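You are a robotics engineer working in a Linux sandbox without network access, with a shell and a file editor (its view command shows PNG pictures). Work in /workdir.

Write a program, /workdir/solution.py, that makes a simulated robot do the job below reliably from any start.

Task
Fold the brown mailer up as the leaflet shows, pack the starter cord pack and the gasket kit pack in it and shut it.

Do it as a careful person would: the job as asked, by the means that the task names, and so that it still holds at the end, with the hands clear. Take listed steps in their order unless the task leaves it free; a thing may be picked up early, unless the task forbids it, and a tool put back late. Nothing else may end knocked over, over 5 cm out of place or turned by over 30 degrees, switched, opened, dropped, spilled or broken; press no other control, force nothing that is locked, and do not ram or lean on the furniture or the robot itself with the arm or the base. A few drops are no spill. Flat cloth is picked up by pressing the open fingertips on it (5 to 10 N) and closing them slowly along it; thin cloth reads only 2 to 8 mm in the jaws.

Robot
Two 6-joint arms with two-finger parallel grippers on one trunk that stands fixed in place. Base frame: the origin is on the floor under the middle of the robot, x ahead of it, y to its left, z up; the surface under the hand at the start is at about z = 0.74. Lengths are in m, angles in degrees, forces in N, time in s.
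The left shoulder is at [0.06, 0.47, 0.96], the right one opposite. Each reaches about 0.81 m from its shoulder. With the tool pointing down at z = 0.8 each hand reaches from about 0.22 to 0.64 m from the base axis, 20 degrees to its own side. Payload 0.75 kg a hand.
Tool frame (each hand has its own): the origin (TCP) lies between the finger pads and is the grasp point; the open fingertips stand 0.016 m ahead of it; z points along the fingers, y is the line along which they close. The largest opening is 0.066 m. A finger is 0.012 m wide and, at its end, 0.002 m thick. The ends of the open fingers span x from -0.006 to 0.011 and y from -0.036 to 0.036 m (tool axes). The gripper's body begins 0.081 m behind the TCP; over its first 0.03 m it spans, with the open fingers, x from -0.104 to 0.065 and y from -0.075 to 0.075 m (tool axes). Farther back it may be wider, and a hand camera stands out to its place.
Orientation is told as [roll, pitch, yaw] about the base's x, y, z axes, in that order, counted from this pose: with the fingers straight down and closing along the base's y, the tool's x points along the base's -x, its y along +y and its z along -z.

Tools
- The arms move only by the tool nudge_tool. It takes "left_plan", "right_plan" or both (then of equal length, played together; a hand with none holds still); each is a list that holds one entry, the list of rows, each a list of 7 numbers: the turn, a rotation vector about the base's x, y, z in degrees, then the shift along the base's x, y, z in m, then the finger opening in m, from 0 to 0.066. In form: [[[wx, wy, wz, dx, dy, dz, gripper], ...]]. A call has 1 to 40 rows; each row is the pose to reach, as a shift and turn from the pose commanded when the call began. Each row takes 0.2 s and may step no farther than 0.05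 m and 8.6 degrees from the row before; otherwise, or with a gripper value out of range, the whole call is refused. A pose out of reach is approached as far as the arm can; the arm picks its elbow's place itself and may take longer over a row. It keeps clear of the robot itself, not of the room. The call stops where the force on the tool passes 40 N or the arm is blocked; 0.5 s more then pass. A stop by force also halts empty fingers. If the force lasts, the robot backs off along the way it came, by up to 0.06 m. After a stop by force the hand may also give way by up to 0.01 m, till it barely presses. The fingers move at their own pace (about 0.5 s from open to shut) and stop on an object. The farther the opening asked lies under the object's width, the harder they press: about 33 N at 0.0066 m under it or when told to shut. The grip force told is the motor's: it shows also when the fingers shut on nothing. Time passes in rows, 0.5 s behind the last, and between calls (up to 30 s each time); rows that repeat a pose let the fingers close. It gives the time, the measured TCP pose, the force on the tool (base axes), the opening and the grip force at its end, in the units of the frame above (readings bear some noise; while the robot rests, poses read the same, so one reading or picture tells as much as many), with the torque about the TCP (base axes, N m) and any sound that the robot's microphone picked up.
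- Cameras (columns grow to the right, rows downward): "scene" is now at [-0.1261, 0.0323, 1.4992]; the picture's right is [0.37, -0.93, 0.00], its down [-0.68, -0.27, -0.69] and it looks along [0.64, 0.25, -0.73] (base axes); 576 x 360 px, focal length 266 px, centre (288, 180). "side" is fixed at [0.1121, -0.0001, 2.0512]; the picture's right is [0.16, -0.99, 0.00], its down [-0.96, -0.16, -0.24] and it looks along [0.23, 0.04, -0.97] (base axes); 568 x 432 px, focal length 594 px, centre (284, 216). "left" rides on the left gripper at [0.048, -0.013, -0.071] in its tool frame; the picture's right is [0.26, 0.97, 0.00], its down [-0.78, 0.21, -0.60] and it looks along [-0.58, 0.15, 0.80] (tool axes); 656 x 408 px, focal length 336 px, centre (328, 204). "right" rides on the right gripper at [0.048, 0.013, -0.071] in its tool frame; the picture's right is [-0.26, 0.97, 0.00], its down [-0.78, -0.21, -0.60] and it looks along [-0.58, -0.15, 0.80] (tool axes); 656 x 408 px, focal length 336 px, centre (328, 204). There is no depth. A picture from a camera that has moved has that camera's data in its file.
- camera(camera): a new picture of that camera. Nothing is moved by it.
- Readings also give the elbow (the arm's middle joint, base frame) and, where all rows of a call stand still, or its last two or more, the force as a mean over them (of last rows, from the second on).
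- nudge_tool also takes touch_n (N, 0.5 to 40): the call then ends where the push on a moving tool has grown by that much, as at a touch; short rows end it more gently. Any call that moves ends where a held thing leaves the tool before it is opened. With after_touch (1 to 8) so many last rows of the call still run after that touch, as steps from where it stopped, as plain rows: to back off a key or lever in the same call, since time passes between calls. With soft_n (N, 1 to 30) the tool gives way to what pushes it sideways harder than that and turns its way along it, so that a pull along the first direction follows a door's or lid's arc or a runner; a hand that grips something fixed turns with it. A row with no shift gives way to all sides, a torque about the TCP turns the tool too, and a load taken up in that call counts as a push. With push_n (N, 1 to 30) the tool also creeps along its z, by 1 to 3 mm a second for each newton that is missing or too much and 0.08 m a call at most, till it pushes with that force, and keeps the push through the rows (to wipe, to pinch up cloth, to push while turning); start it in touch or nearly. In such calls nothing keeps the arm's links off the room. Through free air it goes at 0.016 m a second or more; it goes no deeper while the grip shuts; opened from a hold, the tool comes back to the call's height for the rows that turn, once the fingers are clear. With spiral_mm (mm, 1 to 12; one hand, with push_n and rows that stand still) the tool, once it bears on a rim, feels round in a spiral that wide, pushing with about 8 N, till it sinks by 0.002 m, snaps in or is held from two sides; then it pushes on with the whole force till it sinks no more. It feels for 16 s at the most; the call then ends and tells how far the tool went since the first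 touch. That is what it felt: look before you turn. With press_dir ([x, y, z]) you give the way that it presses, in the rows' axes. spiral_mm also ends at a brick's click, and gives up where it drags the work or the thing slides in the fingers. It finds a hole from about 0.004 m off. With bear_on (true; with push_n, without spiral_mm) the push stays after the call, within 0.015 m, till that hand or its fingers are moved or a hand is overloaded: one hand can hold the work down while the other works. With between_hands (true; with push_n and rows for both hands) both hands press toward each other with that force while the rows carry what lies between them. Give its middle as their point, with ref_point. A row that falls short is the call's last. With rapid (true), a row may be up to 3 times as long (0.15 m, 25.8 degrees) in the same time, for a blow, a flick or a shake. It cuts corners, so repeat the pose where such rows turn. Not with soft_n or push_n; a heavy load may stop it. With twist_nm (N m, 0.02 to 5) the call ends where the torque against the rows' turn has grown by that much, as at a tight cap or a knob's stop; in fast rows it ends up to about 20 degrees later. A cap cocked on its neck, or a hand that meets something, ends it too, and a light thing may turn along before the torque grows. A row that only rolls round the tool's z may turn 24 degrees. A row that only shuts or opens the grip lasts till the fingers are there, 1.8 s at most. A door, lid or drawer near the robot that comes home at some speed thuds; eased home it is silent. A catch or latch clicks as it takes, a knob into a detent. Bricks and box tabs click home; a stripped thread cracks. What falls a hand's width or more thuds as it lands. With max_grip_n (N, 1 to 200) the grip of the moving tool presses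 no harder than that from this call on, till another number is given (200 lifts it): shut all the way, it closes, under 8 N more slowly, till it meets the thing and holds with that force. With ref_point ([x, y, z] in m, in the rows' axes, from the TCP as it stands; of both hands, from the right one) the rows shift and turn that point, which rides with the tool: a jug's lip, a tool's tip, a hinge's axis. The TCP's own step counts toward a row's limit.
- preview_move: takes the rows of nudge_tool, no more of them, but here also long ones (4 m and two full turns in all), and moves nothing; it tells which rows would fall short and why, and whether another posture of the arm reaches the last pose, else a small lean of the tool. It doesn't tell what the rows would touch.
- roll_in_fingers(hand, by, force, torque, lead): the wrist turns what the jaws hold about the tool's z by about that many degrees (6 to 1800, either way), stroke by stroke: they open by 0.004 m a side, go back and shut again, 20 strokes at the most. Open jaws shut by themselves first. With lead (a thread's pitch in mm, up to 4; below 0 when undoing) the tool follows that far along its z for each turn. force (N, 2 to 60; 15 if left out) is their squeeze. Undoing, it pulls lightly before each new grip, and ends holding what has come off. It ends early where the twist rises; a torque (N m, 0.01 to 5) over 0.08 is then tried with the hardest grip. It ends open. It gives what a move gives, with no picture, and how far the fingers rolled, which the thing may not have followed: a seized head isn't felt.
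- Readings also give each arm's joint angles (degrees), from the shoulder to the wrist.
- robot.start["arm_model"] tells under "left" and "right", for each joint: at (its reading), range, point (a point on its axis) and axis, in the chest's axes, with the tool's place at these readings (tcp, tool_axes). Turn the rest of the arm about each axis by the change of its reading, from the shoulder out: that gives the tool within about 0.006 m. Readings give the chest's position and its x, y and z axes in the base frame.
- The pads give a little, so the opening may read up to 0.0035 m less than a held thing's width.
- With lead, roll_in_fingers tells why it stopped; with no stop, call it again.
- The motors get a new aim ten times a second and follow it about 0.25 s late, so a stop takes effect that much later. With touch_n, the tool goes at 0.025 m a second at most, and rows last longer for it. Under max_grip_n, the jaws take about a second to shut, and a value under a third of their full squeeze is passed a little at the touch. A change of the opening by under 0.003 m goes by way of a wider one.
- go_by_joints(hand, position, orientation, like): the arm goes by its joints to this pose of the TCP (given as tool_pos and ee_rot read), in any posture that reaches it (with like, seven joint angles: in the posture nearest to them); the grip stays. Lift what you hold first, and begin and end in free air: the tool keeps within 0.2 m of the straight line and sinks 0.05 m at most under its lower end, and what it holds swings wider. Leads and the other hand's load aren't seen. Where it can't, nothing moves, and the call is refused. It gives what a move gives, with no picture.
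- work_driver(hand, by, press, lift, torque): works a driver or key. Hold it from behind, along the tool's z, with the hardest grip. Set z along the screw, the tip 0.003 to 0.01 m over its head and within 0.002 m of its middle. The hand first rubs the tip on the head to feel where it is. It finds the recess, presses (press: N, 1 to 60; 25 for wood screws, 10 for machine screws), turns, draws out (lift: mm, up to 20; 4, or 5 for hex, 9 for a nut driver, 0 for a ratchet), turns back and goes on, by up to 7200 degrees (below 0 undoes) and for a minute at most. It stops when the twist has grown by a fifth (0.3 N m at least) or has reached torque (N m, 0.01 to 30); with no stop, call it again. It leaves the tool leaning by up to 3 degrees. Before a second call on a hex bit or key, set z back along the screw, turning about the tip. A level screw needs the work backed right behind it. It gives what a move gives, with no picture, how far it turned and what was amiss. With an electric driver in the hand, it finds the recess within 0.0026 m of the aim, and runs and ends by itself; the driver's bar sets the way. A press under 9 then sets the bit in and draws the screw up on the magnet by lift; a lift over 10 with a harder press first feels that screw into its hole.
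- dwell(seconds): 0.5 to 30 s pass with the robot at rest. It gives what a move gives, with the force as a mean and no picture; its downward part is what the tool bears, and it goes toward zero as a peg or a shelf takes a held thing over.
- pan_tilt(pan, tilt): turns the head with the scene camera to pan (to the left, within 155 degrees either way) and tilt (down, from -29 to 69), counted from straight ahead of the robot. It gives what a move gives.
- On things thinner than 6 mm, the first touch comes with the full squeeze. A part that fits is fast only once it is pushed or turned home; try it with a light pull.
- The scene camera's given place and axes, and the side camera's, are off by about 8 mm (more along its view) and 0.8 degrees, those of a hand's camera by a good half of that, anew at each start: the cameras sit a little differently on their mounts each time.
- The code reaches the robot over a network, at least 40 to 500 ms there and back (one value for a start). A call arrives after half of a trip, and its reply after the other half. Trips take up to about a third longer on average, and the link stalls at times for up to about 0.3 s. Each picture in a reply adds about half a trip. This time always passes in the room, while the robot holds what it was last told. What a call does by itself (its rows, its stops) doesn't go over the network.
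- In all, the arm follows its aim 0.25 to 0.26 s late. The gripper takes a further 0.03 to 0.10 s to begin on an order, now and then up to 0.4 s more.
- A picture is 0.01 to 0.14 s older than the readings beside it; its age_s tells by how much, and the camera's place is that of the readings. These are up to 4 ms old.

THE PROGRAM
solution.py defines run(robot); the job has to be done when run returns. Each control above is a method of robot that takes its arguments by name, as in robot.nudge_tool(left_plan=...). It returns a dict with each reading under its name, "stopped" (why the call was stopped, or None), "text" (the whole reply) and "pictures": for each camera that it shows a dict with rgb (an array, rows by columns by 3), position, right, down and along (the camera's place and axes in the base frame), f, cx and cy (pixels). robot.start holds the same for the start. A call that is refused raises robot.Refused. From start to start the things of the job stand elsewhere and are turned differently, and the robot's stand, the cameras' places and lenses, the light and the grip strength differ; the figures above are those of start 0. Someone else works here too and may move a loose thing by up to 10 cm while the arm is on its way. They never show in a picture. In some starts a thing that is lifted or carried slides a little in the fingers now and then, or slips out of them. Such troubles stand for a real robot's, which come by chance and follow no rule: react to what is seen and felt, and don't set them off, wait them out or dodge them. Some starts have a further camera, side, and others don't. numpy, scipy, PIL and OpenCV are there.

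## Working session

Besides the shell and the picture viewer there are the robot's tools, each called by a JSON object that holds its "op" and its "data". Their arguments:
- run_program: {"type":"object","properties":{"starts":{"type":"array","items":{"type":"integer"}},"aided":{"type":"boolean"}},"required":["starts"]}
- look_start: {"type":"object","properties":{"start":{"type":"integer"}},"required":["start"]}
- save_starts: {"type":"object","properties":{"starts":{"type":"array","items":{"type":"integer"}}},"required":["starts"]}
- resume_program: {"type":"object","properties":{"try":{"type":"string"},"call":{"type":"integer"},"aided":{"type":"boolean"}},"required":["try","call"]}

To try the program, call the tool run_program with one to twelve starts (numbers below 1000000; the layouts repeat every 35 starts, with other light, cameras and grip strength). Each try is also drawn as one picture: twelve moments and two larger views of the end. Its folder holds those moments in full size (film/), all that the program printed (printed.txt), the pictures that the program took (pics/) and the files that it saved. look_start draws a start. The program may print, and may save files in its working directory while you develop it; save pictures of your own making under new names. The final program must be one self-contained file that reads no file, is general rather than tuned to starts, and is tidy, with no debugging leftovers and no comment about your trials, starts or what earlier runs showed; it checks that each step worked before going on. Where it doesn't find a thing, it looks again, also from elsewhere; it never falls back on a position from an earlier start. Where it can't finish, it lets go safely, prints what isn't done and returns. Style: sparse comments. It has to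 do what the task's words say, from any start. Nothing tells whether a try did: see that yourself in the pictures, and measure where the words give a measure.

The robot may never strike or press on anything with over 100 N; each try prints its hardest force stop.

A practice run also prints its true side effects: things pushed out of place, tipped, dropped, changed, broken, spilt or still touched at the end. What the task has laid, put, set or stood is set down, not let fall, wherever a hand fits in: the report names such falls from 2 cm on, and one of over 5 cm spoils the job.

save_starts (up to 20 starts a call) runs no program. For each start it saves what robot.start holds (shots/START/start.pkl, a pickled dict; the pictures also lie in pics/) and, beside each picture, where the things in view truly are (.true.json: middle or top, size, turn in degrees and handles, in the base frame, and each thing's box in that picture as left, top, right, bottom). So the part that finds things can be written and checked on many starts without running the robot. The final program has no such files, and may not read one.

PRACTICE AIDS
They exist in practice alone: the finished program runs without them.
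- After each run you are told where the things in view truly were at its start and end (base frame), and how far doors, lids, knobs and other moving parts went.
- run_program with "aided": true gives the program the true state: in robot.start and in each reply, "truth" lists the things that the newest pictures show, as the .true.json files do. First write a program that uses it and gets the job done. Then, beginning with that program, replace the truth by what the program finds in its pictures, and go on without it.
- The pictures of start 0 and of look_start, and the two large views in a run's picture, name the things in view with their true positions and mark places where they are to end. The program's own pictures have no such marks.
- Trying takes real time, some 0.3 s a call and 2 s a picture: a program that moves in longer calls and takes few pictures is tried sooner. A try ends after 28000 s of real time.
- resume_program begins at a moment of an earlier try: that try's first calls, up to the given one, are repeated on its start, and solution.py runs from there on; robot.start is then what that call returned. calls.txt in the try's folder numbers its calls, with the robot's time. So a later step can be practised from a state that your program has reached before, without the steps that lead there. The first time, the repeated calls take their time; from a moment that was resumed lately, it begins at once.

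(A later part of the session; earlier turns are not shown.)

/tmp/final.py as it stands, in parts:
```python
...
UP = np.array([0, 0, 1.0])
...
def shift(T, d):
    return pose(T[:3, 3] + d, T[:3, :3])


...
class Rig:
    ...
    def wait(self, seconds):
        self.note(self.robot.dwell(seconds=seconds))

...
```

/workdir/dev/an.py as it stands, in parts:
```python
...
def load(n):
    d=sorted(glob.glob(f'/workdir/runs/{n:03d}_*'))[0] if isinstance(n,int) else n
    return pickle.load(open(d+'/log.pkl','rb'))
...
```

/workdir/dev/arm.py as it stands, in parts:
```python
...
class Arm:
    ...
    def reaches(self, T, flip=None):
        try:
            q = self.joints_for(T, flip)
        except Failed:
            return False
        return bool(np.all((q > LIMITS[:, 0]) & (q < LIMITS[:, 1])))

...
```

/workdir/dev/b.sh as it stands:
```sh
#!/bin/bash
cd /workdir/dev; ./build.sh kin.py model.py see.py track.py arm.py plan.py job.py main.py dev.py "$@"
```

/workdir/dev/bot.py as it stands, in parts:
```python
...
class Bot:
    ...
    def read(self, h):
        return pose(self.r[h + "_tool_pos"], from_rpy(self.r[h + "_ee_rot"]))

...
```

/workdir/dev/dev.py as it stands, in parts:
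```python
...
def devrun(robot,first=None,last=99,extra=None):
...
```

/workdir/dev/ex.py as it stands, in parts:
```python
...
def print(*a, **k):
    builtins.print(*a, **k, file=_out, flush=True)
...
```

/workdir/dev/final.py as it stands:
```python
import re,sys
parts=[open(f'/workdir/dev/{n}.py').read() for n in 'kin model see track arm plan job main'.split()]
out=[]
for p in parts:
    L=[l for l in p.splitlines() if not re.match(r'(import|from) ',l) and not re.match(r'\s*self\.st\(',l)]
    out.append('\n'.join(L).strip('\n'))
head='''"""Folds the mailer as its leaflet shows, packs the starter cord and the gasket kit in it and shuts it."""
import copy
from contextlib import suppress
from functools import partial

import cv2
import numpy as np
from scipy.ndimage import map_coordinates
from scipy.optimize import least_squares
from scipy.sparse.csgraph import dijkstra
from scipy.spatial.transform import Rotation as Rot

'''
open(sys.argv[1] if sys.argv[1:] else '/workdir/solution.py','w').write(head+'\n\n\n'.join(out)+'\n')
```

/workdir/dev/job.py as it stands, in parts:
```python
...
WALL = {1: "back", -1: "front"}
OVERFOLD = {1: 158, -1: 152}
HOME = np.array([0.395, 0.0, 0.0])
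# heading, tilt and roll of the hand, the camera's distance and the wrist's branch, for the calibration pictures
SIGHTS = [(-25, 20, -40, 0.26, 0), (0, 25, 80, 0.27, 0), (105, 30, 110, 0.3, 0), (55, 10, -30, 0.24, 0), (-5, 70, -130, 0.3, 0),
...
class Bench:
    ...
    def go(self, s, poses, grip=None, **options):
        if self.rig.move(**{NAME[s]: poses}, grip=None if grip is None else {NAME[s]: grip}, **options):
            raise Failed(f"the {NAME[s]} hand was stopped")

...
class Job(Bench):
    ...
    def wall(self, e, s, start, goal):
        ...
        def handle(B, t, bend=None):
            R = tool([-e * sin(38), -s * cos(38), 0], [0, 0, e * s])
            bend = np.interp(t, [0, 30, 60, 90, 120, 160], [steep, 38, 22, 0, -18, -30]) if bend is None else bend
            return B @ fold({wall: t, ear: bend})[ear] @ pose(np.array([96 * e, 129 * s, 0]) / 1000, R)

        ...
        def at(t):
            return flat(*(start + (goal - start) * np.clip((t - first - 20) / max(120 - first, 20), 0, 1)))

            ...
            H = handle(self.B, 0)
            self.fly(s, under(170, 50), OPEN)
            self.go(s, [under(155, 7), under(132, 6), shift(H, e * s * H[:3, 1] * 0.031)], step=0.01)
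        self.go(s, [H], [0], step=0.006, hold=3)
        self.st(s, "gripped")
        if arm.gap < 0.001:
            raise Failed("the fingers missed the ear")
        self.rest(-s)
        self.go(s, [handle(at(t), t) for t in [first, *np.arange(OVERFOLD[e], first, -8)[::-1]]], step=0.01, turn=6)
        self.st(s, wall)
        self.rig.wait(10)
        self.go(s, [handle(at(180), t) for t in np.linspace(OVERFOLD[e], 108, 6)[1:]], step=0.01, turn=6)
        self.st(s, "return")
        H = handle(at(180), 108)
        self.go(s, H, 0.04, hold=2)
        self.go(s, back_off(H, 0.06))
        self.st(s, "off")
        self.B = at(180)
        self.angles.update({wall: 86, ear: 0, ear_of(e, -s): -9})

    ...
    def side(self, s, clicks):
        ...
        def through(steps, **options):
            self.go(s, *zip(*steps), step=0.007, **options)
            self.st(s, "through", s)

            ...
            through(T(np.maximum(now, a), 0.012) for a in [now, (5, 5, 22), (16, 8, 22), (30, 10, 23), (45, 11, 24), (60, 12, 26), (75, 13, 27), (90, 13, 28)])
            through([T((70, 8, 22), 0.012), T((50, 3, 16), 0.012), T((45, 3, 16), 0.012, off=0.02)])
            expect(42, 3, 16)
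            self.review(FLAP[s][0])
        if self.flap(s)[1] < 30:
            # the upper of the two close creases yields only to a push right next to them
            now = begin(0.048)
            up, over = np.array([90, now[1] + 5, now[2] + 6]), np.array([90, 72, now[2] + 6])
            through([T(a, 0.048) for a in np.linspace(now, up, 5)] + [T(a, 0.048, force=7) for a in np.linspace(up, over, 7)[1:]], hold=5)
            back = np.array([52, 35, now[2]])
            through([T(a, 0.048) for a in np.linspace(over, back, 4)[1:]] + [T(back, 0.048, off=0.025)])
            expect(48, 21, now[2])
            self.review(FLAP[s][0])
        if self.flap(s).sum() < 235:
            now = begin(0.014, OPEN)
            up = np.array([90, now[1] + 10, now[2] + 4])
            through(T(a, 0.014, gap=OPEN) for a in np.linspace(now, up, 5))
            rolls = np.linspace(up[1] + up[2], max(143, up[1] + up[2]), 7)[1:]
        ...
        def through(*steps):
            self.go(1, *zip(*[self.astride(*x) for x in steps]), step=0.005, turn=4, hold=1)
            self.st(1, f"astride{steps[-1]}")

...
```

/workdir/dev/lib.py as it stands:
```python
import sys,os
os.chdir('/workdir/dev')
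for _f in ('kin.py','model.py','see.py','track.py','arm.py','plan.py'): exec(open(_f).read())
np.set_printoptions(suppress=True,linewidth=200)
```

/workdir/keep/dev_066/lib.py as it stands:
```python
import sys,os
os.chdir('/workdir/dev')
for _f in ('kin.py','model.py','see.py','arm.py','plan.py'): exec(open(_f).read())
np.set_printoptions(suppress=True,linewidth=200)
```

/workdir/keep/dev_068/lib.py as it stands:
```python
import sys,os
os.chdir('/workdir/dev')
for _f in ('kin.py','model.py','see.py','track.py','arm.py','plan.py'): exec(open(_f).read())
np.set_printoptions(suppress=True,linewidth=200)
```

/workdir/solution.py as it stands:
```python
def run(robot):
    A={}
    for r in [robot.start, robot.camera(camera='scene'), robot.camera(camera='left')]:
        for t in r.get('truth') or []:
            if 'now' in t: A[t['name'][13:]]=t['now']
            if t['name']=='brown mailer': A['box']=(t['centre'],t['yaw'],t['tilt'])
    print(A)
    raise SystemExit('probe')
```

```bash
cd /workdir/dev; cp ../keep/final_088.py ../solution.py
cat > t95.py <<'E'
import sys,glob,pickle,re,numpy as np
rows=[]
for r in sys.argv[1:]:
  for d in sorted(glob.glob(f'/workdir/runs/{r}_*')):
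    try: L=open(d+'/out.txt').read().split('\n'); log=pickle.load(open(d+'/lite.pkl','rb'))
    except Exception: continue
    for i,l in enumerate(L):
        m=re.match(r'#(\d+) (back|front) ([lr]) tip \S+ push (\S+) (F\d+)',l)
        if not m: continue
        h={'l':'left','r':'right'}[m[3]]; n=int(m[1]); w=m[2]
        def st(n):
            J,A,R,T=pickle.loads(log[n-1]['state']); return J,A[h],T
        try:
            J,A,T=st(n); lag=(A['aim']-A['at'])[:3,3]*1000; mx=T['A'].get(w); J2,A2,T2=st(n+1); lag2=(A2['aim']-A2['at'])[:3,3]*1000
            o=next(x for x in L[i:] if 'OBS review:until' in x); k=int(o.split()[0][1:]); rest=st(k)[2]['A'][w]; est=st(k)[0]['angles'][w]
        except Exception as e: continue
        rows.append((w,rest,f"{r} {d.split('start')[1]:>5} {m[3]} est {est:.1f} max {mx}/{T2['A'].get(w)} lagz {lag[2]:.1f}/{lag2[2]:.1f} |{np.linalg.norm(lag):.1f}| z {A['at'][2,3]*1000-740:.1f} {m[4]} {m[5]}"))
for w,rest,s in sorted(rows): print(w,rest,s)
E
python3 t95.py 084 087 090 2>&1 | cut -c1-130; sed -n '/def move/,/def wait/p' arm.py | head -70
```

```text
    def move(self, step=0.03, turn=7.0, hold=0, grip=None, by_joints=False, **options):
        """Takes the true tools through the poses given as left= and right=, with one opening for each or for all."""
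        ways = {h: options.pop(h) for h in HANDS if h in options}
        ways = {h: [w] if isinstance(w, np.ndarray) else list(w) for h, w in ways.items()}
        for h in ways:
            if self.arms[h].unsure:
                self.command(h, self.arms[h].cmd)
        count = len(next(iter(ways.values())))
        poses, gaps = {h: [self.arms[h].aim] for h in ways}, {h: [self.arms[h].grip] for h in ways}
        for k in range(count):
            ends = {h: (poses[h][-1], w[k]) for h, w in ways.items()}
            n = max(max(d / step, t / turn) for d, t in (apart(*e) for e in ends.values()))
            if by_joints:
                n = max(n, *(np.abs(self.arms[h].joints_for(A) - self.arms[h].joints_for(B)).max() / turn for h, (A, B) in ends.items()))
            n = max(1, int(np.ceil(n - 1e-6)))
            for h, (A, B) in ends.items():
                a, parts = self.arms[h], (np.arange(n) + 1) / n
                if by_joints:
                    qa, qb = a.joints_for(A), a.joints_for(B)
                    poses[h] += [a.true(qa + (qb - qa) * t) for t in parts]
                else:
                    poses[h] += [between(A, B, t) for t in parts]
                g = (grip or {}).get(h, a.grip)
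                gaps[h] += [g] * n if np.isscalar(g) else list(gaps[h][-1] + (g[k] - gaps[h][-1]) * parts)
        for g in gaps.values():
            for i in range(1, len(g) - 1):
                if min(abs(g[i] - g[i - 1]), abs(g[-1] - g[i]) or 1) < 0.0033:
                    g[i] = g[i - 1]
        poses, gaps = ({h: p[1:] + p[-1:] * hold for h, p in d.items()} for d in (poses, gaps))
        wanted = {h: [self.arms[h].cmd] + self.commands(h, p) for h, p in poses.items()}
        rows = []
        for i in range(len(next(iter(poses.values())))):
            n = int(max(max(d / 0.049, t / 8.4) for d, t in (apart(c[i], c[i + 1]) for c in wanted.values()))) + 1
            rows += [{h: (between(c[i], c[i + 1], (k + 1) / n), poses[h][i], gaps[h][i]) for h, c in wanted.items()} for k in range(n)]
        for i in range(0, len(rows), 40):
            if stopped := self.send(rows[i:i + 40], options):
                return stopped

    def send(self, rows, options):
        plans = {}
        for h in rows[0]:
            C = self.arms[h].cmd
            plans[h + "_plan"] = [[[*np.degrees(Rot.from_matrix(T[:3, :3] @ C[:3, :3].T).as_rotvec()).tolist(),
                                    *(T[:3, 3] - C[:3, 3]).tolist(), float(np.clip(g, 0, OPEN))] for T, _, g in (r[h] for r in rows)]]
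        reply = self.note(self.robot.nudge_tool(**plans, **options))
        stopped = reply["stopped"] or next((line for line in reply["text"].splitlines() if "out of reach" in line), None)
        for h, a in self.arms.items():
            if h in rows[0]:
                a.cmd, a.aim, a.grip = (fk(h, a.q - sag(a.q))[0], a.at, rows[-1][h][2]) if stopped else rows[-1][h]
        if stopped:
            for h, a in self.arms.items():
                a.unsure = not self.command(h, a.cmd)
        return stopped


def calibrate(arms, sights, blank):
    """Fits each arm's joint offsets and stand, and the blank's place, to sights of (hand, joints, M, information)."""
    spread = np.r_[3, 2, 3, 8, 3, 5, [0.006] * 3, [0.005] * 3]
    slack = np.diag([0.0012] * 3 + [0.0004] * 3) ** 2
    roots = [np.linalg.cholesky(np.linalg.inv(np.linalg.inv(info + 1e-3 * np.eye(6)) + slack)).T for _, _, _, info in sights]

    def misses(x):
        B = flat(*x[24:])
        return [L @ untwist(M @ inv(B) @ arms[h].true(q, x[12 * HANDS.index(h):][:12]) @ arms[h].mount) for (h, q, M, _), L in zip(sights, roots)]

    def cost(x):
        return np.concatenate([m / (1 + m @ m / 40) ** 0.25 for m in misses(x)] + [x[:24] / np.tile(spread, 2), (x[24:] - blank) / [0.05, 0.05, 10]])

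    x = least_squares(cost, np.r_[arms["left"].errors, arms["right"].errors, blank], x_scale=np.r_[spread, spread, 0.01, 0.01, 2]).x
    for i, h in enumerate(HANDS):
```

```bash
cd /workdir/dev; head -5 t93.py | cut -c1-200; ls ../runs/087_start3506 ../runs/090_start17513 | tr '\n' ' '; sed -i 's/except Exception as e: continue/except ZeroDivisionError: continue/' t95.py; python3 t95.py 090 2>&1 | tail -3
```

```text
import pickle,glob,re,sys,numpy as np
from lib import *
rows=[]
for d in sorted(sum([glob.glob(f'/workdir/runs/{r}_*') for r in sys.argv[1:]],[])):
    txt=open(d+'/out.txt').read(); L=pickle.load(open(d+'/lite.pkl','rb'))
../runs/087_start3506: calls.txt film.png lite.pkl out.txt pics0.pkl pics1.pkl pics2.pkl printed.txt solution.py  ../runs/090_start17513: calls.txt film film.png lite.pkl out.txt pics pics0.pkl pics1.pkl printed.txt solution.py     J,A,T=st(n); lag=(A['aim']-A['at'])[:3,3]*1000; mx=T['A'].get(w); J2,A2,T2=st(n+1); lag2=(A2['aim']-A2['at'])[:3,3]*1000
                               ~^^^^^^
KeyError: 'at'
```

```bash
cd /workdir/dev; sed -i '1a from lib import *' t95.py; python3 - <<'E'
s=open('t95.py').read()
s=s.replace("return J,A[h],T","a=Arm.__new__(Arm); a.__dict__.update(A[h]); return J,dict(A[h],at=a.at),T")
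open('t95.py','w').write(s)
E
python3 t95.py 084 087 090 2>&1 | cut -c1-120
```

```text
back 83.6 087 14008 l est 84.1 max 140.1/143.5 lagz -2.2/0.0 |3.0| z 38.3 (-0,-2,-3) F9
back 84.4 087  3532 r est 85.4 max 142.6/144.4 lagz -3.7/-1.9 |5.0| z 37.7 (-1,4,-4) F9
back 84.6 087  3506 l est 85.7 max 142.7/144.3 lagz -3.4/-1.7 |5.0| z 37.4 (-1,-4,-4) F9
back 84.8 084 20085 l est 85.8 max 141.1/144.7 lagz -4.3/-1.5 |4.6| z 40.0 (1,-4,-5) F9
back 84.9 084 20084 r est 85.8 max 141.3/145.3 lagz -4.8/-1.8 |5.6| z 40.5 (0,5,-6) F10
back 84.9 084 20117 l est 86.0 max 141.7/144.9 lagz -2.9/-1.2 |3.6| z 38.6 (-0,-1,-2) F9
back 85.3 084 10502 r est 86.0 max 141.8/145.5 lagz -5.6/-2.3 |6.0| z 41.2 (0,7,-7) F10
back 85.3 084 20013 r est 86.1 max 141.9/145.6 lagz -4.1/-1.5 |4.8| z 39.8 (0,3,-4) F9
back 85.3 087 14034 r est 85.9 max 143.2/145.3 lagz -3.8/-1.7 |5.0| z 37.8 (0,4,-5) F9
back 85.4 084 20046 l est 86.4 max 141.9/145.9 lagz -5.3/-1.8 |5.9| z 41.0 (1,-5,-6) F9
back 85.5 084 20105 r est 86.0 max 142.0/145.8 lagz -4.8/-1.8 |5.5| z 40.5 (0,3,-4) F9
back 85.6 084 20005 r est 86.6 max 142.1/146.1 lagz -5.7/-2.3 |6.5| z 41.4 (-0,4,-6) F10
back 86.9 090 17522 r est 87.1 max 144.3/147.5 lagz -5.6/-3.1 |5.9| z 39.7 (2,10,-10) F10
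back 87.4 090 17513 r est 87.6 max 145.3/148.2 lagz -6.0/-3.8 |7.1| z 40.0 (-0,3,-5) F11
back 87.6 087  3534 r est 88.1 max 145.4/148.1 lagz -6.7/-4.6 |7.5| z 40.8 (1,7,-9) F10
back 87.6 087 20005 r est 88.2 max 145.3/148.1 lagz -6.2/-4.1 |7.2| z 40.2 (-0,6,-7) F10
front 85.2 087  3532 l est 85.8 max 141.0/143.4 lagz -5.6/-4.6 |6.6| z 41.6 (-2,-0,-3) F18
front 85.5 087  3506 r est 86.3 max 141.6/143.9 lagz -6.5/-5.1 |6.9| z 42.5 (-1,1,-4) F21
front 85.7 087 14008 r est 86.8 max 141.9/144.2 lagz -5.8/-5.1 |6.4| z 41.8 (-1,1,-4) F19
front 85.8 084 20117 r est 88.0 max 141.7/144.3 lagz -6.4/-4.9 |7.0| z 42.1 (-1,1,-4) F20
front 85.9 084 20084 l est 87.8 max 141.6/144.5 lagz -8.2/-6.3 |8.9| z 43.8 (-1,-1,-5) F17
front 86.0 087 14034 l est 86.0 max 141.7/144.5 lagz -5.9/-4.7 |6.3| z 41.9 (-1,-1,-4) F21
front 86.3 084 10502 l est 87.8 max 142.9/145.1 lagz -9.0/-7.1 |9.9| z 44.7 (-1,-1,-5) F21
front 86.3 084 20085 r est 87.9 max 143.1/145.1 lagz -6.9/-5.4 |7.6| z 42.5 (-1,1,-4) F19
front 86.3 090 17522 l est 86.8 max 142.4/145.0 lagz -6.6/-4.9 |7.0| z 42.6 (-1,-0,-4) F21
front 86.4 084 20046 r est 87.5 max 143.2/145.3 lagz -8.1/-6.2 |9.1| z 43.8 (-2,1,-5) F20
front 86.4 090 17513 l est 86.6 max 142.8/145.2 lagz -8.5/-5.9 |9.1| z 44.5 (-1,-1,-5) F17
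front 86.6 084 20013 l est 88.7 max 143.5/145.6 lagz -7.9/-6.2 |8.2| z 43.6 (-0,-1,-5) F21
front 86.6 087 20005 l est 88.3 max 143.4/145.5 lagz -8.0/-6.0 |9.2| z 44.0 (-2,-1,-5) F18
front 86.7 084 20005 l est 88.3 max 143.9/145.6 lagz -8.4/-7.2 |9.3| z 44.1 (-2,-1,-5) F18
front 86.7 084 20105 l est 86.9 max 144.0/145.6 lagz -7.1/-5.1 |7.9| z 42.8 (-1,-1,-4) F18
front 86.8 087  3534 l est 87.7 max 143.6/145.9 lagz -8.2/-6.6 |9.2| z 44.2 (-1,-2,-5) F21
```

```bash
cd /workdir/dev; python3 t94.py 090 | cut -c1-150; python3 - <<'E'
s=open('job.py').read()
old=s[s.index("        self.go(s, [handle(at(t), t) for t in [first, *np.arange(OVERFOLD[e]"):s.index('        self.st(s, "return")')]
new='''        over = OVERFOLD[e]
        self.go(s, [handle(at(t), t) for t in [first, *np.arange(over, first, -8)[::-1]]], step=0.01, turn=6)
        self.st(s, wall)
        self.rig.wait(6)
        # the crease is folded all the way once the ears bear on the side flaps and hold the hand up
        while arm.at[2, 3] - arm.aim[2, 3] < 0.0038 and over < 172:
            over += 4
            self.go(s, handle(at(over), over), turn=2)
            self.rig.wait(4)
            self.st(s, f"further{over}")
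        self.rig.wait(5)
        self.st(s, "held")
        self.go(s, [handle(at(180), t) for t in np.linspace(over, 108, 7)[1:]], step=0.01, turn=6)
'''
s=s.replace(old,new)
old='''            through([T(a, 0.048) for a in np.linspace(now, up, 5)] + [T(a, 0.048, force=7) for a in np.linspace(up, over, 7)[1:]], hold=5)
'''
new='''            wipe = [T(up + (over - up) * t, 0.048 - WIPE[s] * t, force=7) for t in np.linspace(0, 1, 7)[1:]]
            through([T(a, 0.048) for a in np.linspace(now, up, 5)] + wipe, hold=5)
'''
assert old in s
s=s.replace(old,new).replace("OVERFOLD = {1: 158, -1: 152}\n","OVERFOLD = {1: 158, -1: 152}\nWIPE = {1: 0.003, -1: 0.003}\n")
open('job.py','w').write(s)
E
cat > e39.py <<'E'
def run(robot):
    t=[t for t in robot.start['truth'] if t['name']=='brown mailer'][0]['centre']
    for c,w in (((.344,.027),(3,6)),((.357,.003),(2,4)),((.376,-.048),(6,3)),((.307,-.008),(4,2)),((.288,-.07),(3,8)),((.301,.116),(8,3))):
        if np.hypot(t[0]-c[0],t[1]-c[1])<.003: WIPE.update({1:w[0]/1e3,-1:w[1]/1e3})
    print('wipe',WIPE)
    devrun(robot,last=7)
E
python3 final.py /tmp/cand.py; cp /tmp/cand.py ../solution.py; OMP_NUM_THREADS=1 timeout 500 python3 mock.py 2>&1 | tail -4; ./b.sh e39.py
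```

```text
090 17513 L t(41,1,18) est(46,-0,9) t(90,28,44) t(48,16,21) est(47,25,13) t(90,22,27) d(90,98,63) s(90,67,113)
090 17522 L t(42,3,17) est(42,4,17) t(90,46,35) t(48,22,17) est(48,24,19) t(90,32,22) d(90,98,64) s(90,70,111)
Trying again: the right hand can't reach [ 0.39 -0.09  0.77]
Trying again: the right hand can't reach [ 0.39 -0.09  0.77]
Stopped: several tries had no effect. Not done: raise the front wall, raise the back wall, fold the ears in, square the walls, roll the left side, roll the right side, pack the starter cord, pack the gasket kit, crease the tuck flap, shut the lid.
mock 515 calls 864 s sim, 32 s real
```

```bash
cd /workdir/dev; sed -n '/def reaches/,/^$/p;/def commands/,/^$/p' arm.py; python3 - <<'E'
s=open('job.py').read()
s=s.replace("< 0.0038 and over < 172:","< 0.0038 and over < 172 and arm.reaches(handle(at(180), over + 4)):")
open('job.py','w').write(s)
E
python3 final.py /tmp/cand.py; sed 's/^        self.rig.wait(5)$/        self.rig.wait(5); print("over", e, s, over, arm.q.round())/' /tmp/cand.py > ../solution.py; OMP_NUM_THREADS=1 timeout 500 python3 mock.py 2>&1 | tail -5; ./b.sh e39.py
```

```text
    def reaches(self, T, flip=None):
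        try:
            q = self.joints_for(T, flip)
        except Failed:
            return False
        return bool(np.all((q > LIMITS[:, 0]) & (q < LIMITS[:, 1])))

    def commands(self, h, poses):
        """The poses to command so that the true tool follows the given ones in spite of friction and sag."""
        a, out = self.arms[h], []
        last, way = a.q, np.zeros(6)
        for T in poses:
            q = a.joints_for(T)
            way = np.clip(way + (q - last) / 0.06, -1, 1)
            last = q
            out.append(fk(h, q + way * STICK - sag(q))[0])
        return out

over -1 -1 160 [ 33.  69.  47.  43. 100. 140.]
over 1 1 158 [ 44.  36. 123. 171.  32. -85.]
The mailer is folded, packed and shut.
mock 679 calls 1050 s sim, 72 s real
```

```bash
cd /workdir/dev; python3 - <<'E'
s=open('job.py').read()
old=s[s.index("        over = OVERFOLD[e]\n"):s.index('        self.st(s, "return")')]
new='''        over = OVERFOLD[e]
        self.go(s, [handle(at(t), t) for t in [first, *np.arange(over, first, -8)[::-1]]], step=0.01, turn=6)
        self.st(s, wall)
        self.rig.wait(6)
        # the crease is folded all the way once the ears bear on the side flaps and hold the hand up
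        for lower in (0.003, 0.006, 0.009, 0.012):
            if arm.at[2, 3] - arm.aim[2, 3] > 0.0042:
                break
            self.go(s, shift(handle(at(over), over), -lower * UP), step=0.001)
            self.rig.wait(4)
            self.st(s, f"lower{lower} lag {(arm.at[2, 3] - arm.aim[2, 3]) * 1000:.1f}")
        self.rig.wait(5)
        self.st(s, f"held lag {(arm.at[2, 3] - arm.aim[2, 3]) * 1000:.1f}")
        self.go(s, [handle(at(180), t) for t in np.linspace(over, 108, 6)[1:]], step=0.01, turn=6)
'''
open('job.py','w').write(s.replace(old,new))
E
python3 final.py /tmp/cand.py; cp /tmp/cand.py ../solution.py; OMP_NUM_THREADS=1 timeout 500 python3 mock.py 2>&1 | tail -3; ./b.sh e39.py
```

```text
The mailer is folded, packed and shut.
mock 691 calls 1081 s sim, 65 s real
```

{"op": "run_program", "data": {"starts": [17513,14008,17522,3506,17501,17509], "aided": true}}

```text
start 17513: the program ran to its end; ended at 821 s after 413 calls; force stops 0; side effects: mailer is still touched; picture: runs/092_start17513/film.png
truly, at the start (base frame, m): brown mailer middle [0.344, 0.027, 0.741], turned -122.0 degrees; starter cord pack middle [0.446, 0.343, 0.749], turned 95.0 degrees; brown mailer inside top [0.348, 0.025, 0.743], turned -122.0 degrees; gasket kit pack middle [0.531, -0.332, 0.749], turned 105.0 degrees; brown mailer right lid wing middle [0.437, -0.155, 0.741], turned to 0.0 degrees (shut 90.0, open 0.0); brown mailer right back ear middle [0.357, -0.116, 0.741], turned to 0.0 degrees (shut 90.0, open 0.0); brown mailer left inner wall middle [0.447, 0.192, 0.741], turned to 0.0 degrees (shut 90.0, open 0.0); brown mailer left wall top middle [0.429, 0.163, 0.741], turned to 0.0 degrees (shut 90.0, open 0.0);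 brown mailer lid middle [0.493, -0.065, 0.741], turned to -0.0 degrees (shut 90.0, open 0.0); brown mailer back wall middle [0.419, -0.02, 0.741], turned to -0.0 degrees (shut 90.0, open 0.0); brown mailer right outer wall middle [0.278, -0.079, 0.741], turned to -0.0 degrees (shut 90.0, open 0.0); brown mailer left outer wall middle [0.41, 0.133, 0.741], turned to -0.0 degrees (shut 90.0, open 0.0); brown mailer right wall top middle [0.26, -0.109, 0.741], turned to 0.0 degrees (shut 90.0, open 0.0); brown mailer right inner wall middle [0.242, -0.138, 0.741], turned to 0.0 degrees (shut 90.0, open 0.0); brown mailer left front ear middle [0.331, 0.17, 0.741], turned to -0.0 degrees (shut 90.0, open 0.0); brown mailer tuck flap middle [0.563, -0.109, 0.741], turned to -0.0 degrees (shut 90.0, open 0.0)
truly, at the end (base frame, m): brown mailer middle [0.391, 0.006, 0.741], turned -88.0 degrees; starter cord pack middle [0.445, 0.407, 0.749], turned 1.0 degrees; brown mailer inside top [0.395, 0.006, 0.743], turned -88.0 degrees; gasket kit pack middle [0.531, -0.332, 0.749], turned 105.0 degrees; brown mailer front wall middle [0.333, 0.004, 0.773], turned to 86.5 degrees (shut 90.0, open 0.0); brown mailer left inner wall middle [0.388, 0.092, 0.775], turned to 98.9 degrees (shut 90.0, open 0.0); brown mailer left front ear middle [0.355, 0.095, 0.773], turned to 89.5 degrees (shut 90.0, open 0.0); brown mailer left outer wall middle [0.388, 0.099, 0.773], turned to 89.6 degrees (shut 90.0, open 0.0); brown mailer left wall top middle [0.388, 0.096, 0.805], turned to 80.4 degrees (shut 90.0, open 0.0); brown mailer left back ear middle [0.421, 0.097, 0.773], turned to 89.5 degrees (shut 90.0, open 0.0); brown mailer back wall middle [0.45, 0.008, 0.773], turned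 to 86.6 degrees (shut 90.0, open 0.0); brown mailer right inner wall middle [0.394, -0.081, 0.775], turned to 98.7 degrees (shut 90.0, open 0.0); brown mailer right front ear middle [0.361, -0.085, 0.773], turned to 89.5 degrees (shut 90.0, open 0.0); brown mailer right outer wall middle [0.394, -0.088, 0.773], turned to 89.6 degrees (shut 90.0, open 0.0); brown mailer right wall top middle [0.394, -0.084, 0.805], turned to 80.6 degrees (shut 90.0, open 0.0); brown mailer lid middle [0.454, 0.008, 0.859], turned to 0.3 degrees (shut 90.0, open 0.0)
truly, parts that move: brown mailer right lid wing turns from 90 (shut) to 0 (open) degrees: 0 at the start, 0 to 0.1 on the way, 0.1 at the end; brown mailer right back ear turns from 90 (shut) to 0 (open) degrees: 0 at the start, -27.9 to 152.6 on the way, 89.5 at the end; brown mailer left inner wall turns from 90 (shut) to 0 (open) degrees: 0 at the start, -0.8 to 111.5 on the way, 98.9 at the end; brown mailer left wall top turns from 90 (shut) to 0 (open) degrees: 0 at the start, -1.4 to 97.8 on the way, 80.4 at the end; brown mailer lid turns from 90 (shut) to 0 (open) degrees: -0 at the start, -0.4 to 0.3 on the way, 0.3 at the end; brown mailer back wall turns from 90 (shut) to 0 (open) degrees: -0 at the start, -0 to 148.2 on the way, 86.6 at the end; brown mailer right outer wall turns from 90 (shut) to 0 (open) degrees: -0 at the start, -0 to 90 on the way, 89.6 at the end; brown mailer left outer wall turns from 90 (shut) to 0 (open) degrees: -0 at the start, -0 to 90.4 on the way, 89.6 at the end

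start 14008: the program ran to its end; ended at 830 s after 420 calls; force stops 1, the hardest at 40 N; side effects: mailer is still touched; picture: runs/092_start14008/film.png
truly, at the start (base frame, m): brown mailer middle [0.357, 0.003, 0.741], turned -51.0 degrees; starter cord pack middle [0.529, 0.333, 0.749], turned -154.0 degrees; brown mailer inside top [0.36, 0.006, 0.743], turned -51.0 degrees; gasket kit pack middle [0.384, -0.287, 0.749], turned -1.0 degrees; brown mailer left back ear middle [0.353, 0.147, 0.741], turned to 0.0 degrees (shut 90.0, open 0.0); brown mailer left outer wall middle [0.279, 0.101, 0.741], turned to -0.0 degrees (shut 90.0, open 0.0); brown mailer left wall top middle [0.257, 0.128, 0.741], turned to 0.0 degrees (shut 90.0, open 0.0); brown mailer left inner wall middle [0.235, 0.155, 0.741], turned to 0.0 degrees (shut 90.0, open 0.0); brown mailer left lid wing middle [0.427, 0.195, 0.741], turned to 0.0 degrees (shut 90.0, open 0.0); brown mailer back wall middle [0.426, 0.058, 0.741], turned to -0.0 degrees (shut 90.0, open 0.0); brown mailer right front ear middle [0.361, -0.141, 0.741], turned to -0.0 degrees (shut 90.0, open 0.0); brown mailer left front ear middle [0.217, 0.039, 0.741], turned to -0.0 degrees (shut 90.0, open 0.0); brown mailer lid middle [0.493, 0.112, 0.741], turned to -0.0 degrees (shut 90.0, open 0.0); brown mailer front wall middle [0.288, -0.051, 0.741], turned to 0.0 degrees (shut 90.0, open 0.0); brown mailer right outer wall middle [0.435, -0.094, 0.741], turned to -0.0 degrees (shut 90.0, open 0.0); brown mailer right wall top middle [0.457, -0.121, 0.741], turned to 0.0 degrees (shut 90.0, open 0.0)
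truly, at the end (base frame, m): brown mailer middle [0.397, -0.003, 0.741], turned -88.0 degrees; starter cord pack middle [0.485, 0.395, 0.749], turned 179.0 degrees; brown mailer inside top [0.401, -0.003, 0.743], turned -88.0 degrees; gasket kit pack middle [0.528, -0.301, 0.749], turned -1.0 degrees; brown mailer front wall middle [0.338, -0.005, 0.773], turned to 85.7 degrees (shut 90.0, open 0.0); brown mailer left inner wall middle [0.394, 0.083, 0.775], turned to 99.3 degrees (shut 90.0, open 0.0); brown mailer left front ear middle [0.36, 0.086, 0.773], turned to 89.5 degrees (shut 90.0, open 0.0); brown mailer left outer wall middle [0.393, 0.09, 0.773], turned to 89.6 degrees (shut 90.0, open 0.0); brown mailer left wall top middle [0.393, 0.087, 0.805], turned to 80.0 degrees (shut 90.0, open 0.0); brown mailer left back ear middle [0.427, 0.088, 0.774], turned to 89.5 degrees (shut 90.0, open 0.0); brown mailer back wall middle [0.456, -0.001, 0.773], turned to 85.5 degrees (shut 90.0, open 0.0); brown mailer right inner wall middle [0.4, -0.089, 0.775], turned to 99.1 degrees (shut 90.0, open 0.0); brown mailer right front ear middle [0.367, -0.094, 0.773], turned to 89.5 degrees (shut 90.0, open 0.0); brown mailer right outer wall middle [0.4, -0.096, 0.773], turned to 89.6 degrees (shut 90.0, open 0.0); brown mailer right wall top middle [0.4, -0.093, 0.805], turned to 80.2 degrees (shut 90.0, open 0.0); brown mailer right back ear middle [0.434, -0.092, 0.774], turned to 89.5 degrees (shut 90.0, open 0.0)
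truly, parts that move: brown mailer left back ear turns from 90 (shut) to 0 (open) degrees: 0 at the start, -24.5 to 155.7 on the way, 89.5 at the end; brown mailer left outer wall turns from 90 (shut) to 0 (open) degrees: -0 at the start, -0 to 90.4 on the way, 89.6 at the end; brown mailer left wall top turns from 90 (shut) to 0 (open) degrees: 0 at the start, 0 to 97.5 on the way, 80 at the end; brown mailer left inner wall turns from 90 (shut) to 0 (open) degrees: 0 at the start, 0 to 113 on the way, 99.3 at the end; brown mailer left lid wing turns from 90 (shut) to 0 (open) degrees: 0 at the start, 0 to 0.3 on the way, 0.2 at the end; brown mailer back wall turns from 90 (shut) to 0 (open) degrees: -0 at the start, -0 to 145.7 on the way, 85.5 at the end; brown mailer right front ear turns from 90 (shut) to 0 (open) degrees: -0 at the start, -25.2 to 153.4 on the way, 89.5 at the end; brown mailer left front ear turns from 90 (shut) to 0 (open) degrees: -0 at the start, -17.8 to 152.6 on the way, 89.5 at the end

start 17522: the program ran to its end; ended at 890 s after 424 calls; force stops 0; side effects: mailer is still touched; picture: runs/092_start17522/film.png
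truly, at the start (base frame, m): brown mailer middle [0.376, -0.048, 0.741], turned -110.0 degrees; starter cord pack middle [0.449, 0.302, 0.749], turned 96.0 degrees; brown mailer inside top [0.38, -0.05, 0.743], turned -110.0 degrees; gasket kit pack middle [0.574, -0.337, 0.749], turned 15.0 degrees; brown mailer right outer wall middle [0.332, -0.165, 0.741], turned to -0.0 degrees (shut 90.0, open 0.0); brown mailer right wall top middle [0.32, -0.198, 0.741], turned to 0.0 degrees (shut 90.0, open 0.0); brown mailer right front ear middle [0.255, -0.126, 0.741], turned to -0.0 degrees (shut 90.0, open 0.0); brown mailer right inner wall middle [0.308, -0.23, 0.741], turned to 0.0 degrees (shut 90.0, open 0.0); brown mailer right back ear middle [0.417, -0.186, 0.741], turned to 0.0 degrees (shut 90.0, open 0.0); brown mailer front wall middle [0.294, -0.018, 0.741], turned to 0.0 degrees (shut 90.0, open 0.0); brown mailer left front ear middle [0.335, 0.09, 0.741], turned to -0.0 degrees (shut 90.0, open 0.0); brown mailer back wall middle [0.459, -0.079, 0.741], turned to -0.0 degrees (shut 90.0, open 0.0); brown mailer left wall top middle [0.432, 0.102, 0.741], turned to 0.0 degrees (shut 90.0, open 0.0); brown mailer left outer wall middle [0.42, 0.069, 0.741], turned to -0.0 degrees (shut 90.0, open 0.0); brown mailer left inner wall middle [0.444, 0.134, 0.741], turned to 0.0 degrees (shut 90.0, open 0.0); brown mailer right lid wing middle [0.503, -0.208, 0.741], turned to 0.0 degrees (shut 90.0, open 0.0)
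truly, at the end (base frame, m): brown mailer middle [0.396, 0.001, 0.741], turned -90.0 degrees; starter cord pack middle [0.451, 0.401, 0.749], turned 0.0 degrees; brown mailer inside top [0.4, 0.001, 0.743], turned -90.0 degrees; gasket kit pack middle [0.574, -0.337, 0.749], turned 15.0 degrees; brown mailer front wall middle [0.337, 0.001, 0.773], turned to 86.4 degrees (shut 90.0, open 0.0); brown mailer left inner wall middle [0.396, 0.087, 0.775], turned to 99.6 degrees (shut 90.0, open 0.0); brown mailer left front ear middle [0.362, 0.091, 0.773], turned to 89.5 degrees (shut 90.0, open 0.0); brown mailer left outer wall middle [0.396, 0.094, 0.773], turned to 89.6 degrees (shut 90.0, open 0.0); brown mailer left wall top middle [0.396, 0.091, 0.805], turned to 79.6 degrees (shut 90.0, open 0.0); brown mailer left back ear middle [0.429, 0.091, 0.773], turned to 89.5 degrees (shut 90.0, open 0.0); brown mailer back wall middle [0.454, 0.001, 0.773], turned to 86.6 degrees (shut 90.0, open 0.0); brown mailer right inner wall middle [0.396, -0.086, 0.775], turned to 98.9 degrees (shut 90.0, open 0.0); brown mailer right front ear middle [0.362, -0.089, 0.773], turned to 89.5 degrees (shut 90.0, open 0.0); brown mailer right outer wall middle [0.395, -0.093, 0.773], turned to 89.6 degrees (shut 90.0, open 0.0); brown mailer right wall top middle [0.396, -0.09, 0.805], turned to 80.4 degrees (shut 90.0, open 0.0); brown mailer lid middle [0.459, 0.001, 0.859], turned to -0.1 degrees (shut 90.0, open 0.0)
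truly, parts that move: brown mailer right outer wall turns from 90 (shut) to 0 (open) degrees: -0 at the start, -0 to 90.4 on the way, 89.6 at the end; brown mailer right wall top turns from 90 (shut) to 0 (open) degrees: 0 at the start, 0 to 97.7 on the way, 80.4 at the end; brown mailer right front ear turns from 90 (shut) to 0 (open) degrees: -0 at the start, -19.3 to 152.8 on the way, 89.5 at the end; brown mailer right inner wall turns from 90 (shut) to 0 (open) degrees: 0 at the start, 0 to 108.8 on the way, 98.9 at the end; brown mailer right back ear turns from 90 (shut) to 0 (open) degrees: 0 at the start, -27.9 to 154.4 on the way, 89.5 at the end; brown mailer front wall turns from 90 (shut) to 0 (open) degrees: 0 at the start, 0 to 144.9 on the way, 86.4 at the end; brown mailer left front ear turns from 90 (shut) to 0 (open) degrees: -0 at the start, -25.4 to 152.5 on the way, 89.5 at the end; brown mailer back wall turns from 90 (shut) to 0 (open) degrees: -0 at the start, -0 to 147.3 on the way, 86.6 at the end

start 3506: the program ran to its end; ended at 871 s after 421 calls; force stops 0; side effects: mailer is still touched; picture: runs/092_start3506/film.png
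truly, at the start (base frame, m): brown mailer middle [0.307, -0.008, 0.741], turned -72.0 degrees; starter cord pack middle [0.44, 0.312, 0.749], turned 151.0 degrees; brown mailer inside top [0.311, -0.007, 0.743], turned -72.0 degrees; gasket kit pack middle [0.507, -0.186, 0.749], turned -82.0 degrees; brown mailer left back ear middle [0.354, 0.128, 0.741], turned to 0.0 degrees (shut 90.0, open 0.0); brown mailer left lid wing middle [0.441, 0.146, 0.741], turned to 0.0 degrees (shut 90.0, open 0.0); brown mailer left wall top middle [0.258, 0.144, 0.741], turned to 0.0 degrees (shut 90.0, open 0.0); brown mailer left inner wall middle [0.247, 0.176, 0.741], turned to 0.0 degrees (shut 90.0, open 0.0); brown mailer left outer wall middle [0.269, 0.111, 0.741], turned to -0.0 degrees (shut 90.0, open 0.0); brown mailer right front ear middle [0.26, -0.144, 0.741], turned to -0.0 degrees (shut 90.0, open 0.0); brown mailer front wall middle [0.224, -0.035, 0.741], turned to 0.0 degrees (shut 90.0, open 0.0); brown mailer right outer wall middle [0.346, -0.127, 0.741], turned to -0.0 degrees (shut 90.0, open 0.0); brown mailer back wall middle [0.391, 0.019, 0.741], turned to -0.0 degrees (shut 90.0, open 0.0); brown mailer lid middle [0.473, 0.046, 0.741], turned to -0.0 degrees (shut 90.0, open 0.0); brown mailer right wall top middle [0.357, -0.16, 0.741], turned to 0.0 degrees (shut 90.0, open 0.0); brown mailer right inner wall middle [0.367, -0.193, 0.741], turned to 0.0 degrees (shut 90.0, open 0.0)
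truly, at the end (base frame, m): brown mailer middle [0.383, 0.005, 0.741], turned -91.0 degrees; starter cord pack middle [0.441, 0.401, 0.749], turned 0.0 degrees; brown mailer inside top [0.387, 0.005, 0.743], turned -91.0 degrees; gasket kit pack middle [0.514, -0.296, 0.749], turned 0.0 degrees; brown mailer front wall middle [0.324, 0.006, 0.773], turned to 85.8 degrees (shut 90.0, open 0.0); brown mailer left inner wall middle [0.384, 0.092, 0.775], turned to 97.7 degrees (shut 90.0, open 0.0); brown mailer left front ear middle [0.35, 0.096, 0.773], turned to 89.5 degrees (shut 90.0, open 0.0); brown mailer left outer wall middle [0.384, 0.099, 0.773], turned to 89.6 degrees (shut 90.0, open 0.0); brown mailer left wall top middle [0.384, 0.095, 0.805], turned to 81.5 degrees (shut 90.0, open 0.0); brown mailer left back ear middle [0.418, 0.095, 0.773], turned to 89.5 degrees (shut 90.0, open 0.0); brown mailer back wall middle [0.442, 0.005, 0.773], turned to 85.7 degrees (shut 90.0, open 0.0); brown mailer right inner wall middle [0.382, -0.081, 0.775], turned to 99.4 degrees (shut 90.0, open 0.0); brown mailer right front ear middle [0.348, -0.084, 0.773], turned to 89.5 degrees (shut 90.0, open 0.0); brown mailer right outer wall middle [0.382, -0.088, 0.773], turned to 89.6 degrees (shut 90.0, open 0.0); brown mailer right wall top middle [0.382, -0.085, 0.805], turned to 79.8 degrees (shut 90.0, open 0.0); brown mailer right back ear middle [0.415, -0.085, 0.773], turned to 89.5 degrees (shut 90.0, open 0.0)
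truly, parts that move: brown mailer left back ear turns from 90 (shut) to 0 (open) degrees: 0 at the start, -23.8 to 153.3 on the way, 89.5 at the end; brown mailer left lid wing turns from 90 (shut) to 0 (open) degrees: 0 at the start, 0 to 0.1 on the way, 0.1 at the end; brown mailer left wall top turns from 90 (shut) to 0 (open) degrees: 0 at the start, 0 to 98.2 on the way, 81.5 at the end; brown mailer left inner wall turns from 90 (shut) to 0 (open) degrees: 0 at the start, 0 to 108.8 on the way, 97.7 at the end; brown mailer left outer wall turns from 90 (shut) to 0 (open) degrees: -0 at the start, -0 to 90.4 on the way, 89.6 at the end; brown mailer right front ear turns from 90 (shut) to 0 (open) degrees: -0 at the start, -24.6 to 152.9 on the way, 89.5 at the end; brown mailer front wall turns from 90 (shut) to 0 (open) degrees: 0 at the start, 0 to 144.2 on the way, 85.8 at the end; brown mailer right outer wall turns from 90 (shut) to 0 (open) degrees: -0 at the start, -0 to 90.3 on the way, 89.6 at the end

start 17501: the program ran to its end; ended at 852 s after 435 calls; force stops 0; side effects: mailer is still touched; picture: runs/092_start17501/film.png
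truly, at the start (base frame, m): brown mailer middle [0.288, -0.07, 0.741], turned -105.0 degrees; starter cord pack middle [0.418, 0.347, 0.749], turned -73.0 degrees; brown mailer inside top [0.292, -0.071, 0.743], turned -105.0 degrees; gasket kit pack middle [0.406, -0.336, 0.749], turned -106.0 degrees; brown mailer left wall top middle [0.329, 0.084, 0.741], turned to 0.0 degrees (shut 90.0, open 0.0); brown mailer left inner wall middle [0.338, 0.117, 0.741], turned to 0.0 degrees (shut 90.0, open 0.0); brown mailer left outer wall middle [0.32, 0.051, 0.741], turned to -0.0 degrees (shut 90.0, open 0.0); brown mailer left back ear middle [0.401, 0.019, 0.741], turned to 0.0 degrees (shut 90.0, open 0.0); brown mailer right back ear middle [0.342, -0.204, 0.741], turned to 0.0 degrees (shut 90.0, open 0.0); brown mailer left front ear middle [0.234, 0.063, 0.741], turned to -0.0 degrees (shut 90.0, open 0.0); brown mailer right lid wing middle [0.43, -0.217, 0.741], turned to 0.0 degrees (shut 90.0, open 0.0); brown mailer right wall top middle [0.247, -0.225, 0.741], turned to 0.0 degrees (shut 90.0, open 0.0); brown mailer right inner wall middle [0.238, -0.258, 0.741], turned to 0.0 degrees (shut 90.0, open 0.0); brown mailer right outer wall middle [0.256, -0.191, 0.741], turned to -0.0 degrees (shut 90.0, open 0.0); brown mailer left lid wing middle [0.484, -0.013, 0.741], turned to 0.0 degrees (shut 90.0, open 0.0); brown mailer back wall middle [0.373, -0.093, 0.741], turned to -0.0 degrees (shut 90.0, open 0.0)
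truly, at the end (base frame, m): brown mailer middle [0.393, 0.004, 0.741], turned -90.0 degrees; starter cord pack middle [0.423, 0.403, 0.749], turned -180.0 degrees; brown mailer inside top [0.397, 0.004, 0.743], turned -90.0 degrees; gasket kit pack middle [0.53, -0.339, 0.749], turned 0.0 degrees; brown mailer front wall middle [0.335, 0.004, 0.773], turned to 85.9 degrees (shut 90.0, open 0.0); brown mailer left inner wall middle [0.393, 0.09, 0.775], turned to 100.7 degrees (shut 90.0, open 0.0); brown mailer left front ear middle [0.36, 0.094, 0.773], turned to 89.5 degrees (shut 90.0, open 0.0); brown mailer left outer wall middle [0.394, 0.098, 0.773], turned to 89.6 degrees (shut 90.0, open 0.0); brown mailer left wall top middle [0.394, 0.094, 0.805], turned to 78.5 degrees (shut 90.0, open 0.0); brown mailer left back ear middle [0.428, 0.094, 0.774], turned to 89.5 degrees (shut 90.0, open 0.0); brown mailer back wall middle [0.453, 0.004, 0.773], turned to 83.7 degrees (shut 90.0, open 0.0); brown mailer right inner wall middle [0.393, -0.082, 0.775], turned to 101.0 degrees (shut 90.0, open 0.0); brown mailer right front ear middle [0.359, -0.086, 0.773], turned to 89.5 degrees (shut 90.0, open 0.0); brown mailer right outer wall middle [0.393, -0.089, 0.773], turned to 89.6 degrees (shut 90.0, open 0.0); brown mailer right wall top middle [0.393, -0.086, 0.805], turned to 78.2 degrees (shut 90.0, open 0.0); brown mailer right back ear middle [0.428, -0.086, 0.774], turned to 89.5 degrees (shut 90.0, open 0.0)
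truly, parts that move: brown mailer left wall top turns from 90 (shut) to 0 (open) degrees: 0 at the start, 0 to 84.6 on the way, 78.5 at the end; brown mailer left inner wall turns from 90 (shut) to 0 (open) degrees: 0 at the start, 0 to 110.6 on the way, 100.7 at the end; brown mailer left outer wall turns from 90 (shut) to 0 (open) degrees: -0 at the start, -0 to 90.3 on the way, 89.6 at the end; brown mailer left back ear turns from 90 (shut) to 0 (open) degrees: 0 at the start, -12.5 to 155.7 on the way, 89.5 at the end; brown mailer right back ear turns from 90 (shut) to 0 (open) degrees: 0 at the start, -21.3 to 153.3 on the way, 89.5 at the end; brown mailer left front ear turns from 90 (shut) to 0 (open) degrees: -0 at the start, -25.4 to 151.9 on the way, 89.5 at the end; brown mailer right lid wing turns from 90 (shut) to 0 (open) degrees: 0 at the start, -5.7 to 0.5 on the way, 0.3 at the end; brown mailer right wall top turns from 90 (shut) to 0 (open) degrees: 0 at the start, 0 to 85.2 on the way, 78.2 at the end

start 17509: the program ran to its end; ended at 865 s after 414 calls; force stops 0; side effects: mailer is still touched; picture: runs/092_start17509/film.png
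truly, at the start (base frame, m): brown mailer middle [0.301, 0.116, 0.741], turned -123.0 degrees; starter cord pack middle [0.53, 0.222, 0.749], turned 137.0 degrees; brown mailer inside top [0.304, 0.114, 0.743], turned -123.0 degrees; gasket kit pack middle [0.335, -0.16, 0.749], turned 153.0 degrees; brown mailer left inner wall middle [0.405, 0.279, 0.741], turned to 0.0 degrees (shut 90.0, open 0.0); brown mailer left wall top middle [0.387, 0.251, 0.741], turned to 0.0 degrees (shut 90.0, open 0.0); brown mailer left outer wall middle [0.368, 0.221, 0.741], turned to -0.0 degrees (shut 90.0, open 0.0); brown mailer right lid wing middle [0.392, -0.067, 0.741], turned to 0.0 degrees (shut 90.0, open 0.0); brown mailer right back ear middle [0.312, -0.028, 0.741], turned to 0.0 degrees (shut 90.0, open 0.0); brown mailer left back ear middle [0.436, 0.166, 0.741], turned to 0.0 degrees (shut 90.0, open 0.0); brown mailer left front ear middle [0.29, 0.259, 0.741], turned to -0.0 degrees (shut 90.0, open 0.0); brown mailer right outer wall middle [0.234, 0.01, 0.741], turned to -0.0 degrees (shut 90.0, open 0.0); brown mailer right wall top middle [0.215, -0.019, 0.741], turned to 0.0 degrees (shut 90.0, open 0.0); brown mailer lid middle [0.448, 0.022, 0.741], turned to -0.0 degrees (shut 90.0, open 0.0); brown mailer back wall middle [0.375, 0.068, 0.741], turned to -0.0 degrees (shut 90.0, open 0.0); brown mailer right inner wall middle [0.197, -0.048, 0.741], turned to 0.0 degrees (shut 90.0, open 0.0)
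truly, at the end (base frame, m): brown mailer middle [0.389, -0.001, 0.741], turned -90.0 degrees; starter cord pack middle [0.478, 0.408, 0.749], turned -1.0 degrees; brown mailer inside top [0.393, -0.001, 0.743], turned -90.0 degrees; gasket kit pack middle [0.522, -0.3, 0.749], turned 179.0 degrees; brown mailer front wall middle [0.33, -0.001, 0.773], turned to 86.3 degrees (shut 90.0, open 0.0); brown mailer left inner wall middle [0.388, 0.086, 0.775], turned to 99.0 degrees (shut 90.0, open 0.0); brown mailer left front ear middle [0.355, 0.089, 0.773], turned to 89.5 degrees (shut 90.0, open 0.0); brown mailer left outer wall middle [0.388, 0.093, 0.773], turned to 89.6 degrees (shut 90.0, open 0.0); brown mailer left wall top middle [0.388, 0.09, 0.805], turned to 80.2 degrees (shut 90.0, open 0.0); brown mailer left back ear middle [0.422, 0.09, 0.773], turned to 89.5 degrees (shut 90.0, open 0.0); brown mailer back wall middle [0.447, 0.0, 0.773], turned to 86.4 degrees (shut 90.0, open 0.0); brown mailer right inner wall middle [0.39, -0.087, 0.775], turned to 98.7 degrees (shut 90.0, open 0.0); brown mailer right front ear middle [0.356, -0.091, 0.773], turned to 89.5 degrees (shut 90.0, open 0.0); brown mailer right outer wall middle [0.39, -0.094, 0.773], turned to 89.6 degrees (shut 90.0, open 0.0); brown mailer right wall top middle [0.39, -0.091, 0.805], turned to 80.5 degrees (shut 90.0, open 0.0); brown mailer right back ear middle [0.423, -0.091, 0.773], turned to 89.5 degrees (shut 90.0, open 0.0)
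truly, parts that move: brown mailer left inner wall turns from 90 (shut) to 0 (open) degrees: 0 at the start, 0 to 110.2 on the way, 99 at the end; brown mailer left wall top turns from 90 (shut) to 0 (open) degrees: 0 at the start, -1 to 97.7 on the way, 80.2 at the end; brown mailer left outer wall turns from 90 (shut) to 0 (open) degrees: -0 at the start, -0.1 to 90.4 on the way, 89.6 at the end; brown mailer right lid wing turns from 90 (shut) to 0 (open) degrees: 0 at the start, 0 to 0.2 on the way, 0.1 at the end; brown mailer right back ear turns from 90 (shut) to 0 (open) degrees: 0 at the start, -26.5 to 155.7 on the way, 89.5 at the end; brown mailer left back ear turns from 90 (shut) to 0 (open) degrees: 0 at the start, -24.2 to 156.9 on the way, 89.5 at the end; brown mailer left front ear turns from 90 (shut) to 0 (open) degrees: -0 at the start, -25.5 to 152.4 on the way, 89.5 at the end; brown mailer right outer wall turns from 90 (shut) to 0 (open) degrees: -0 at the start, -0 to 90.4 on the way, 89.6 at the end
```

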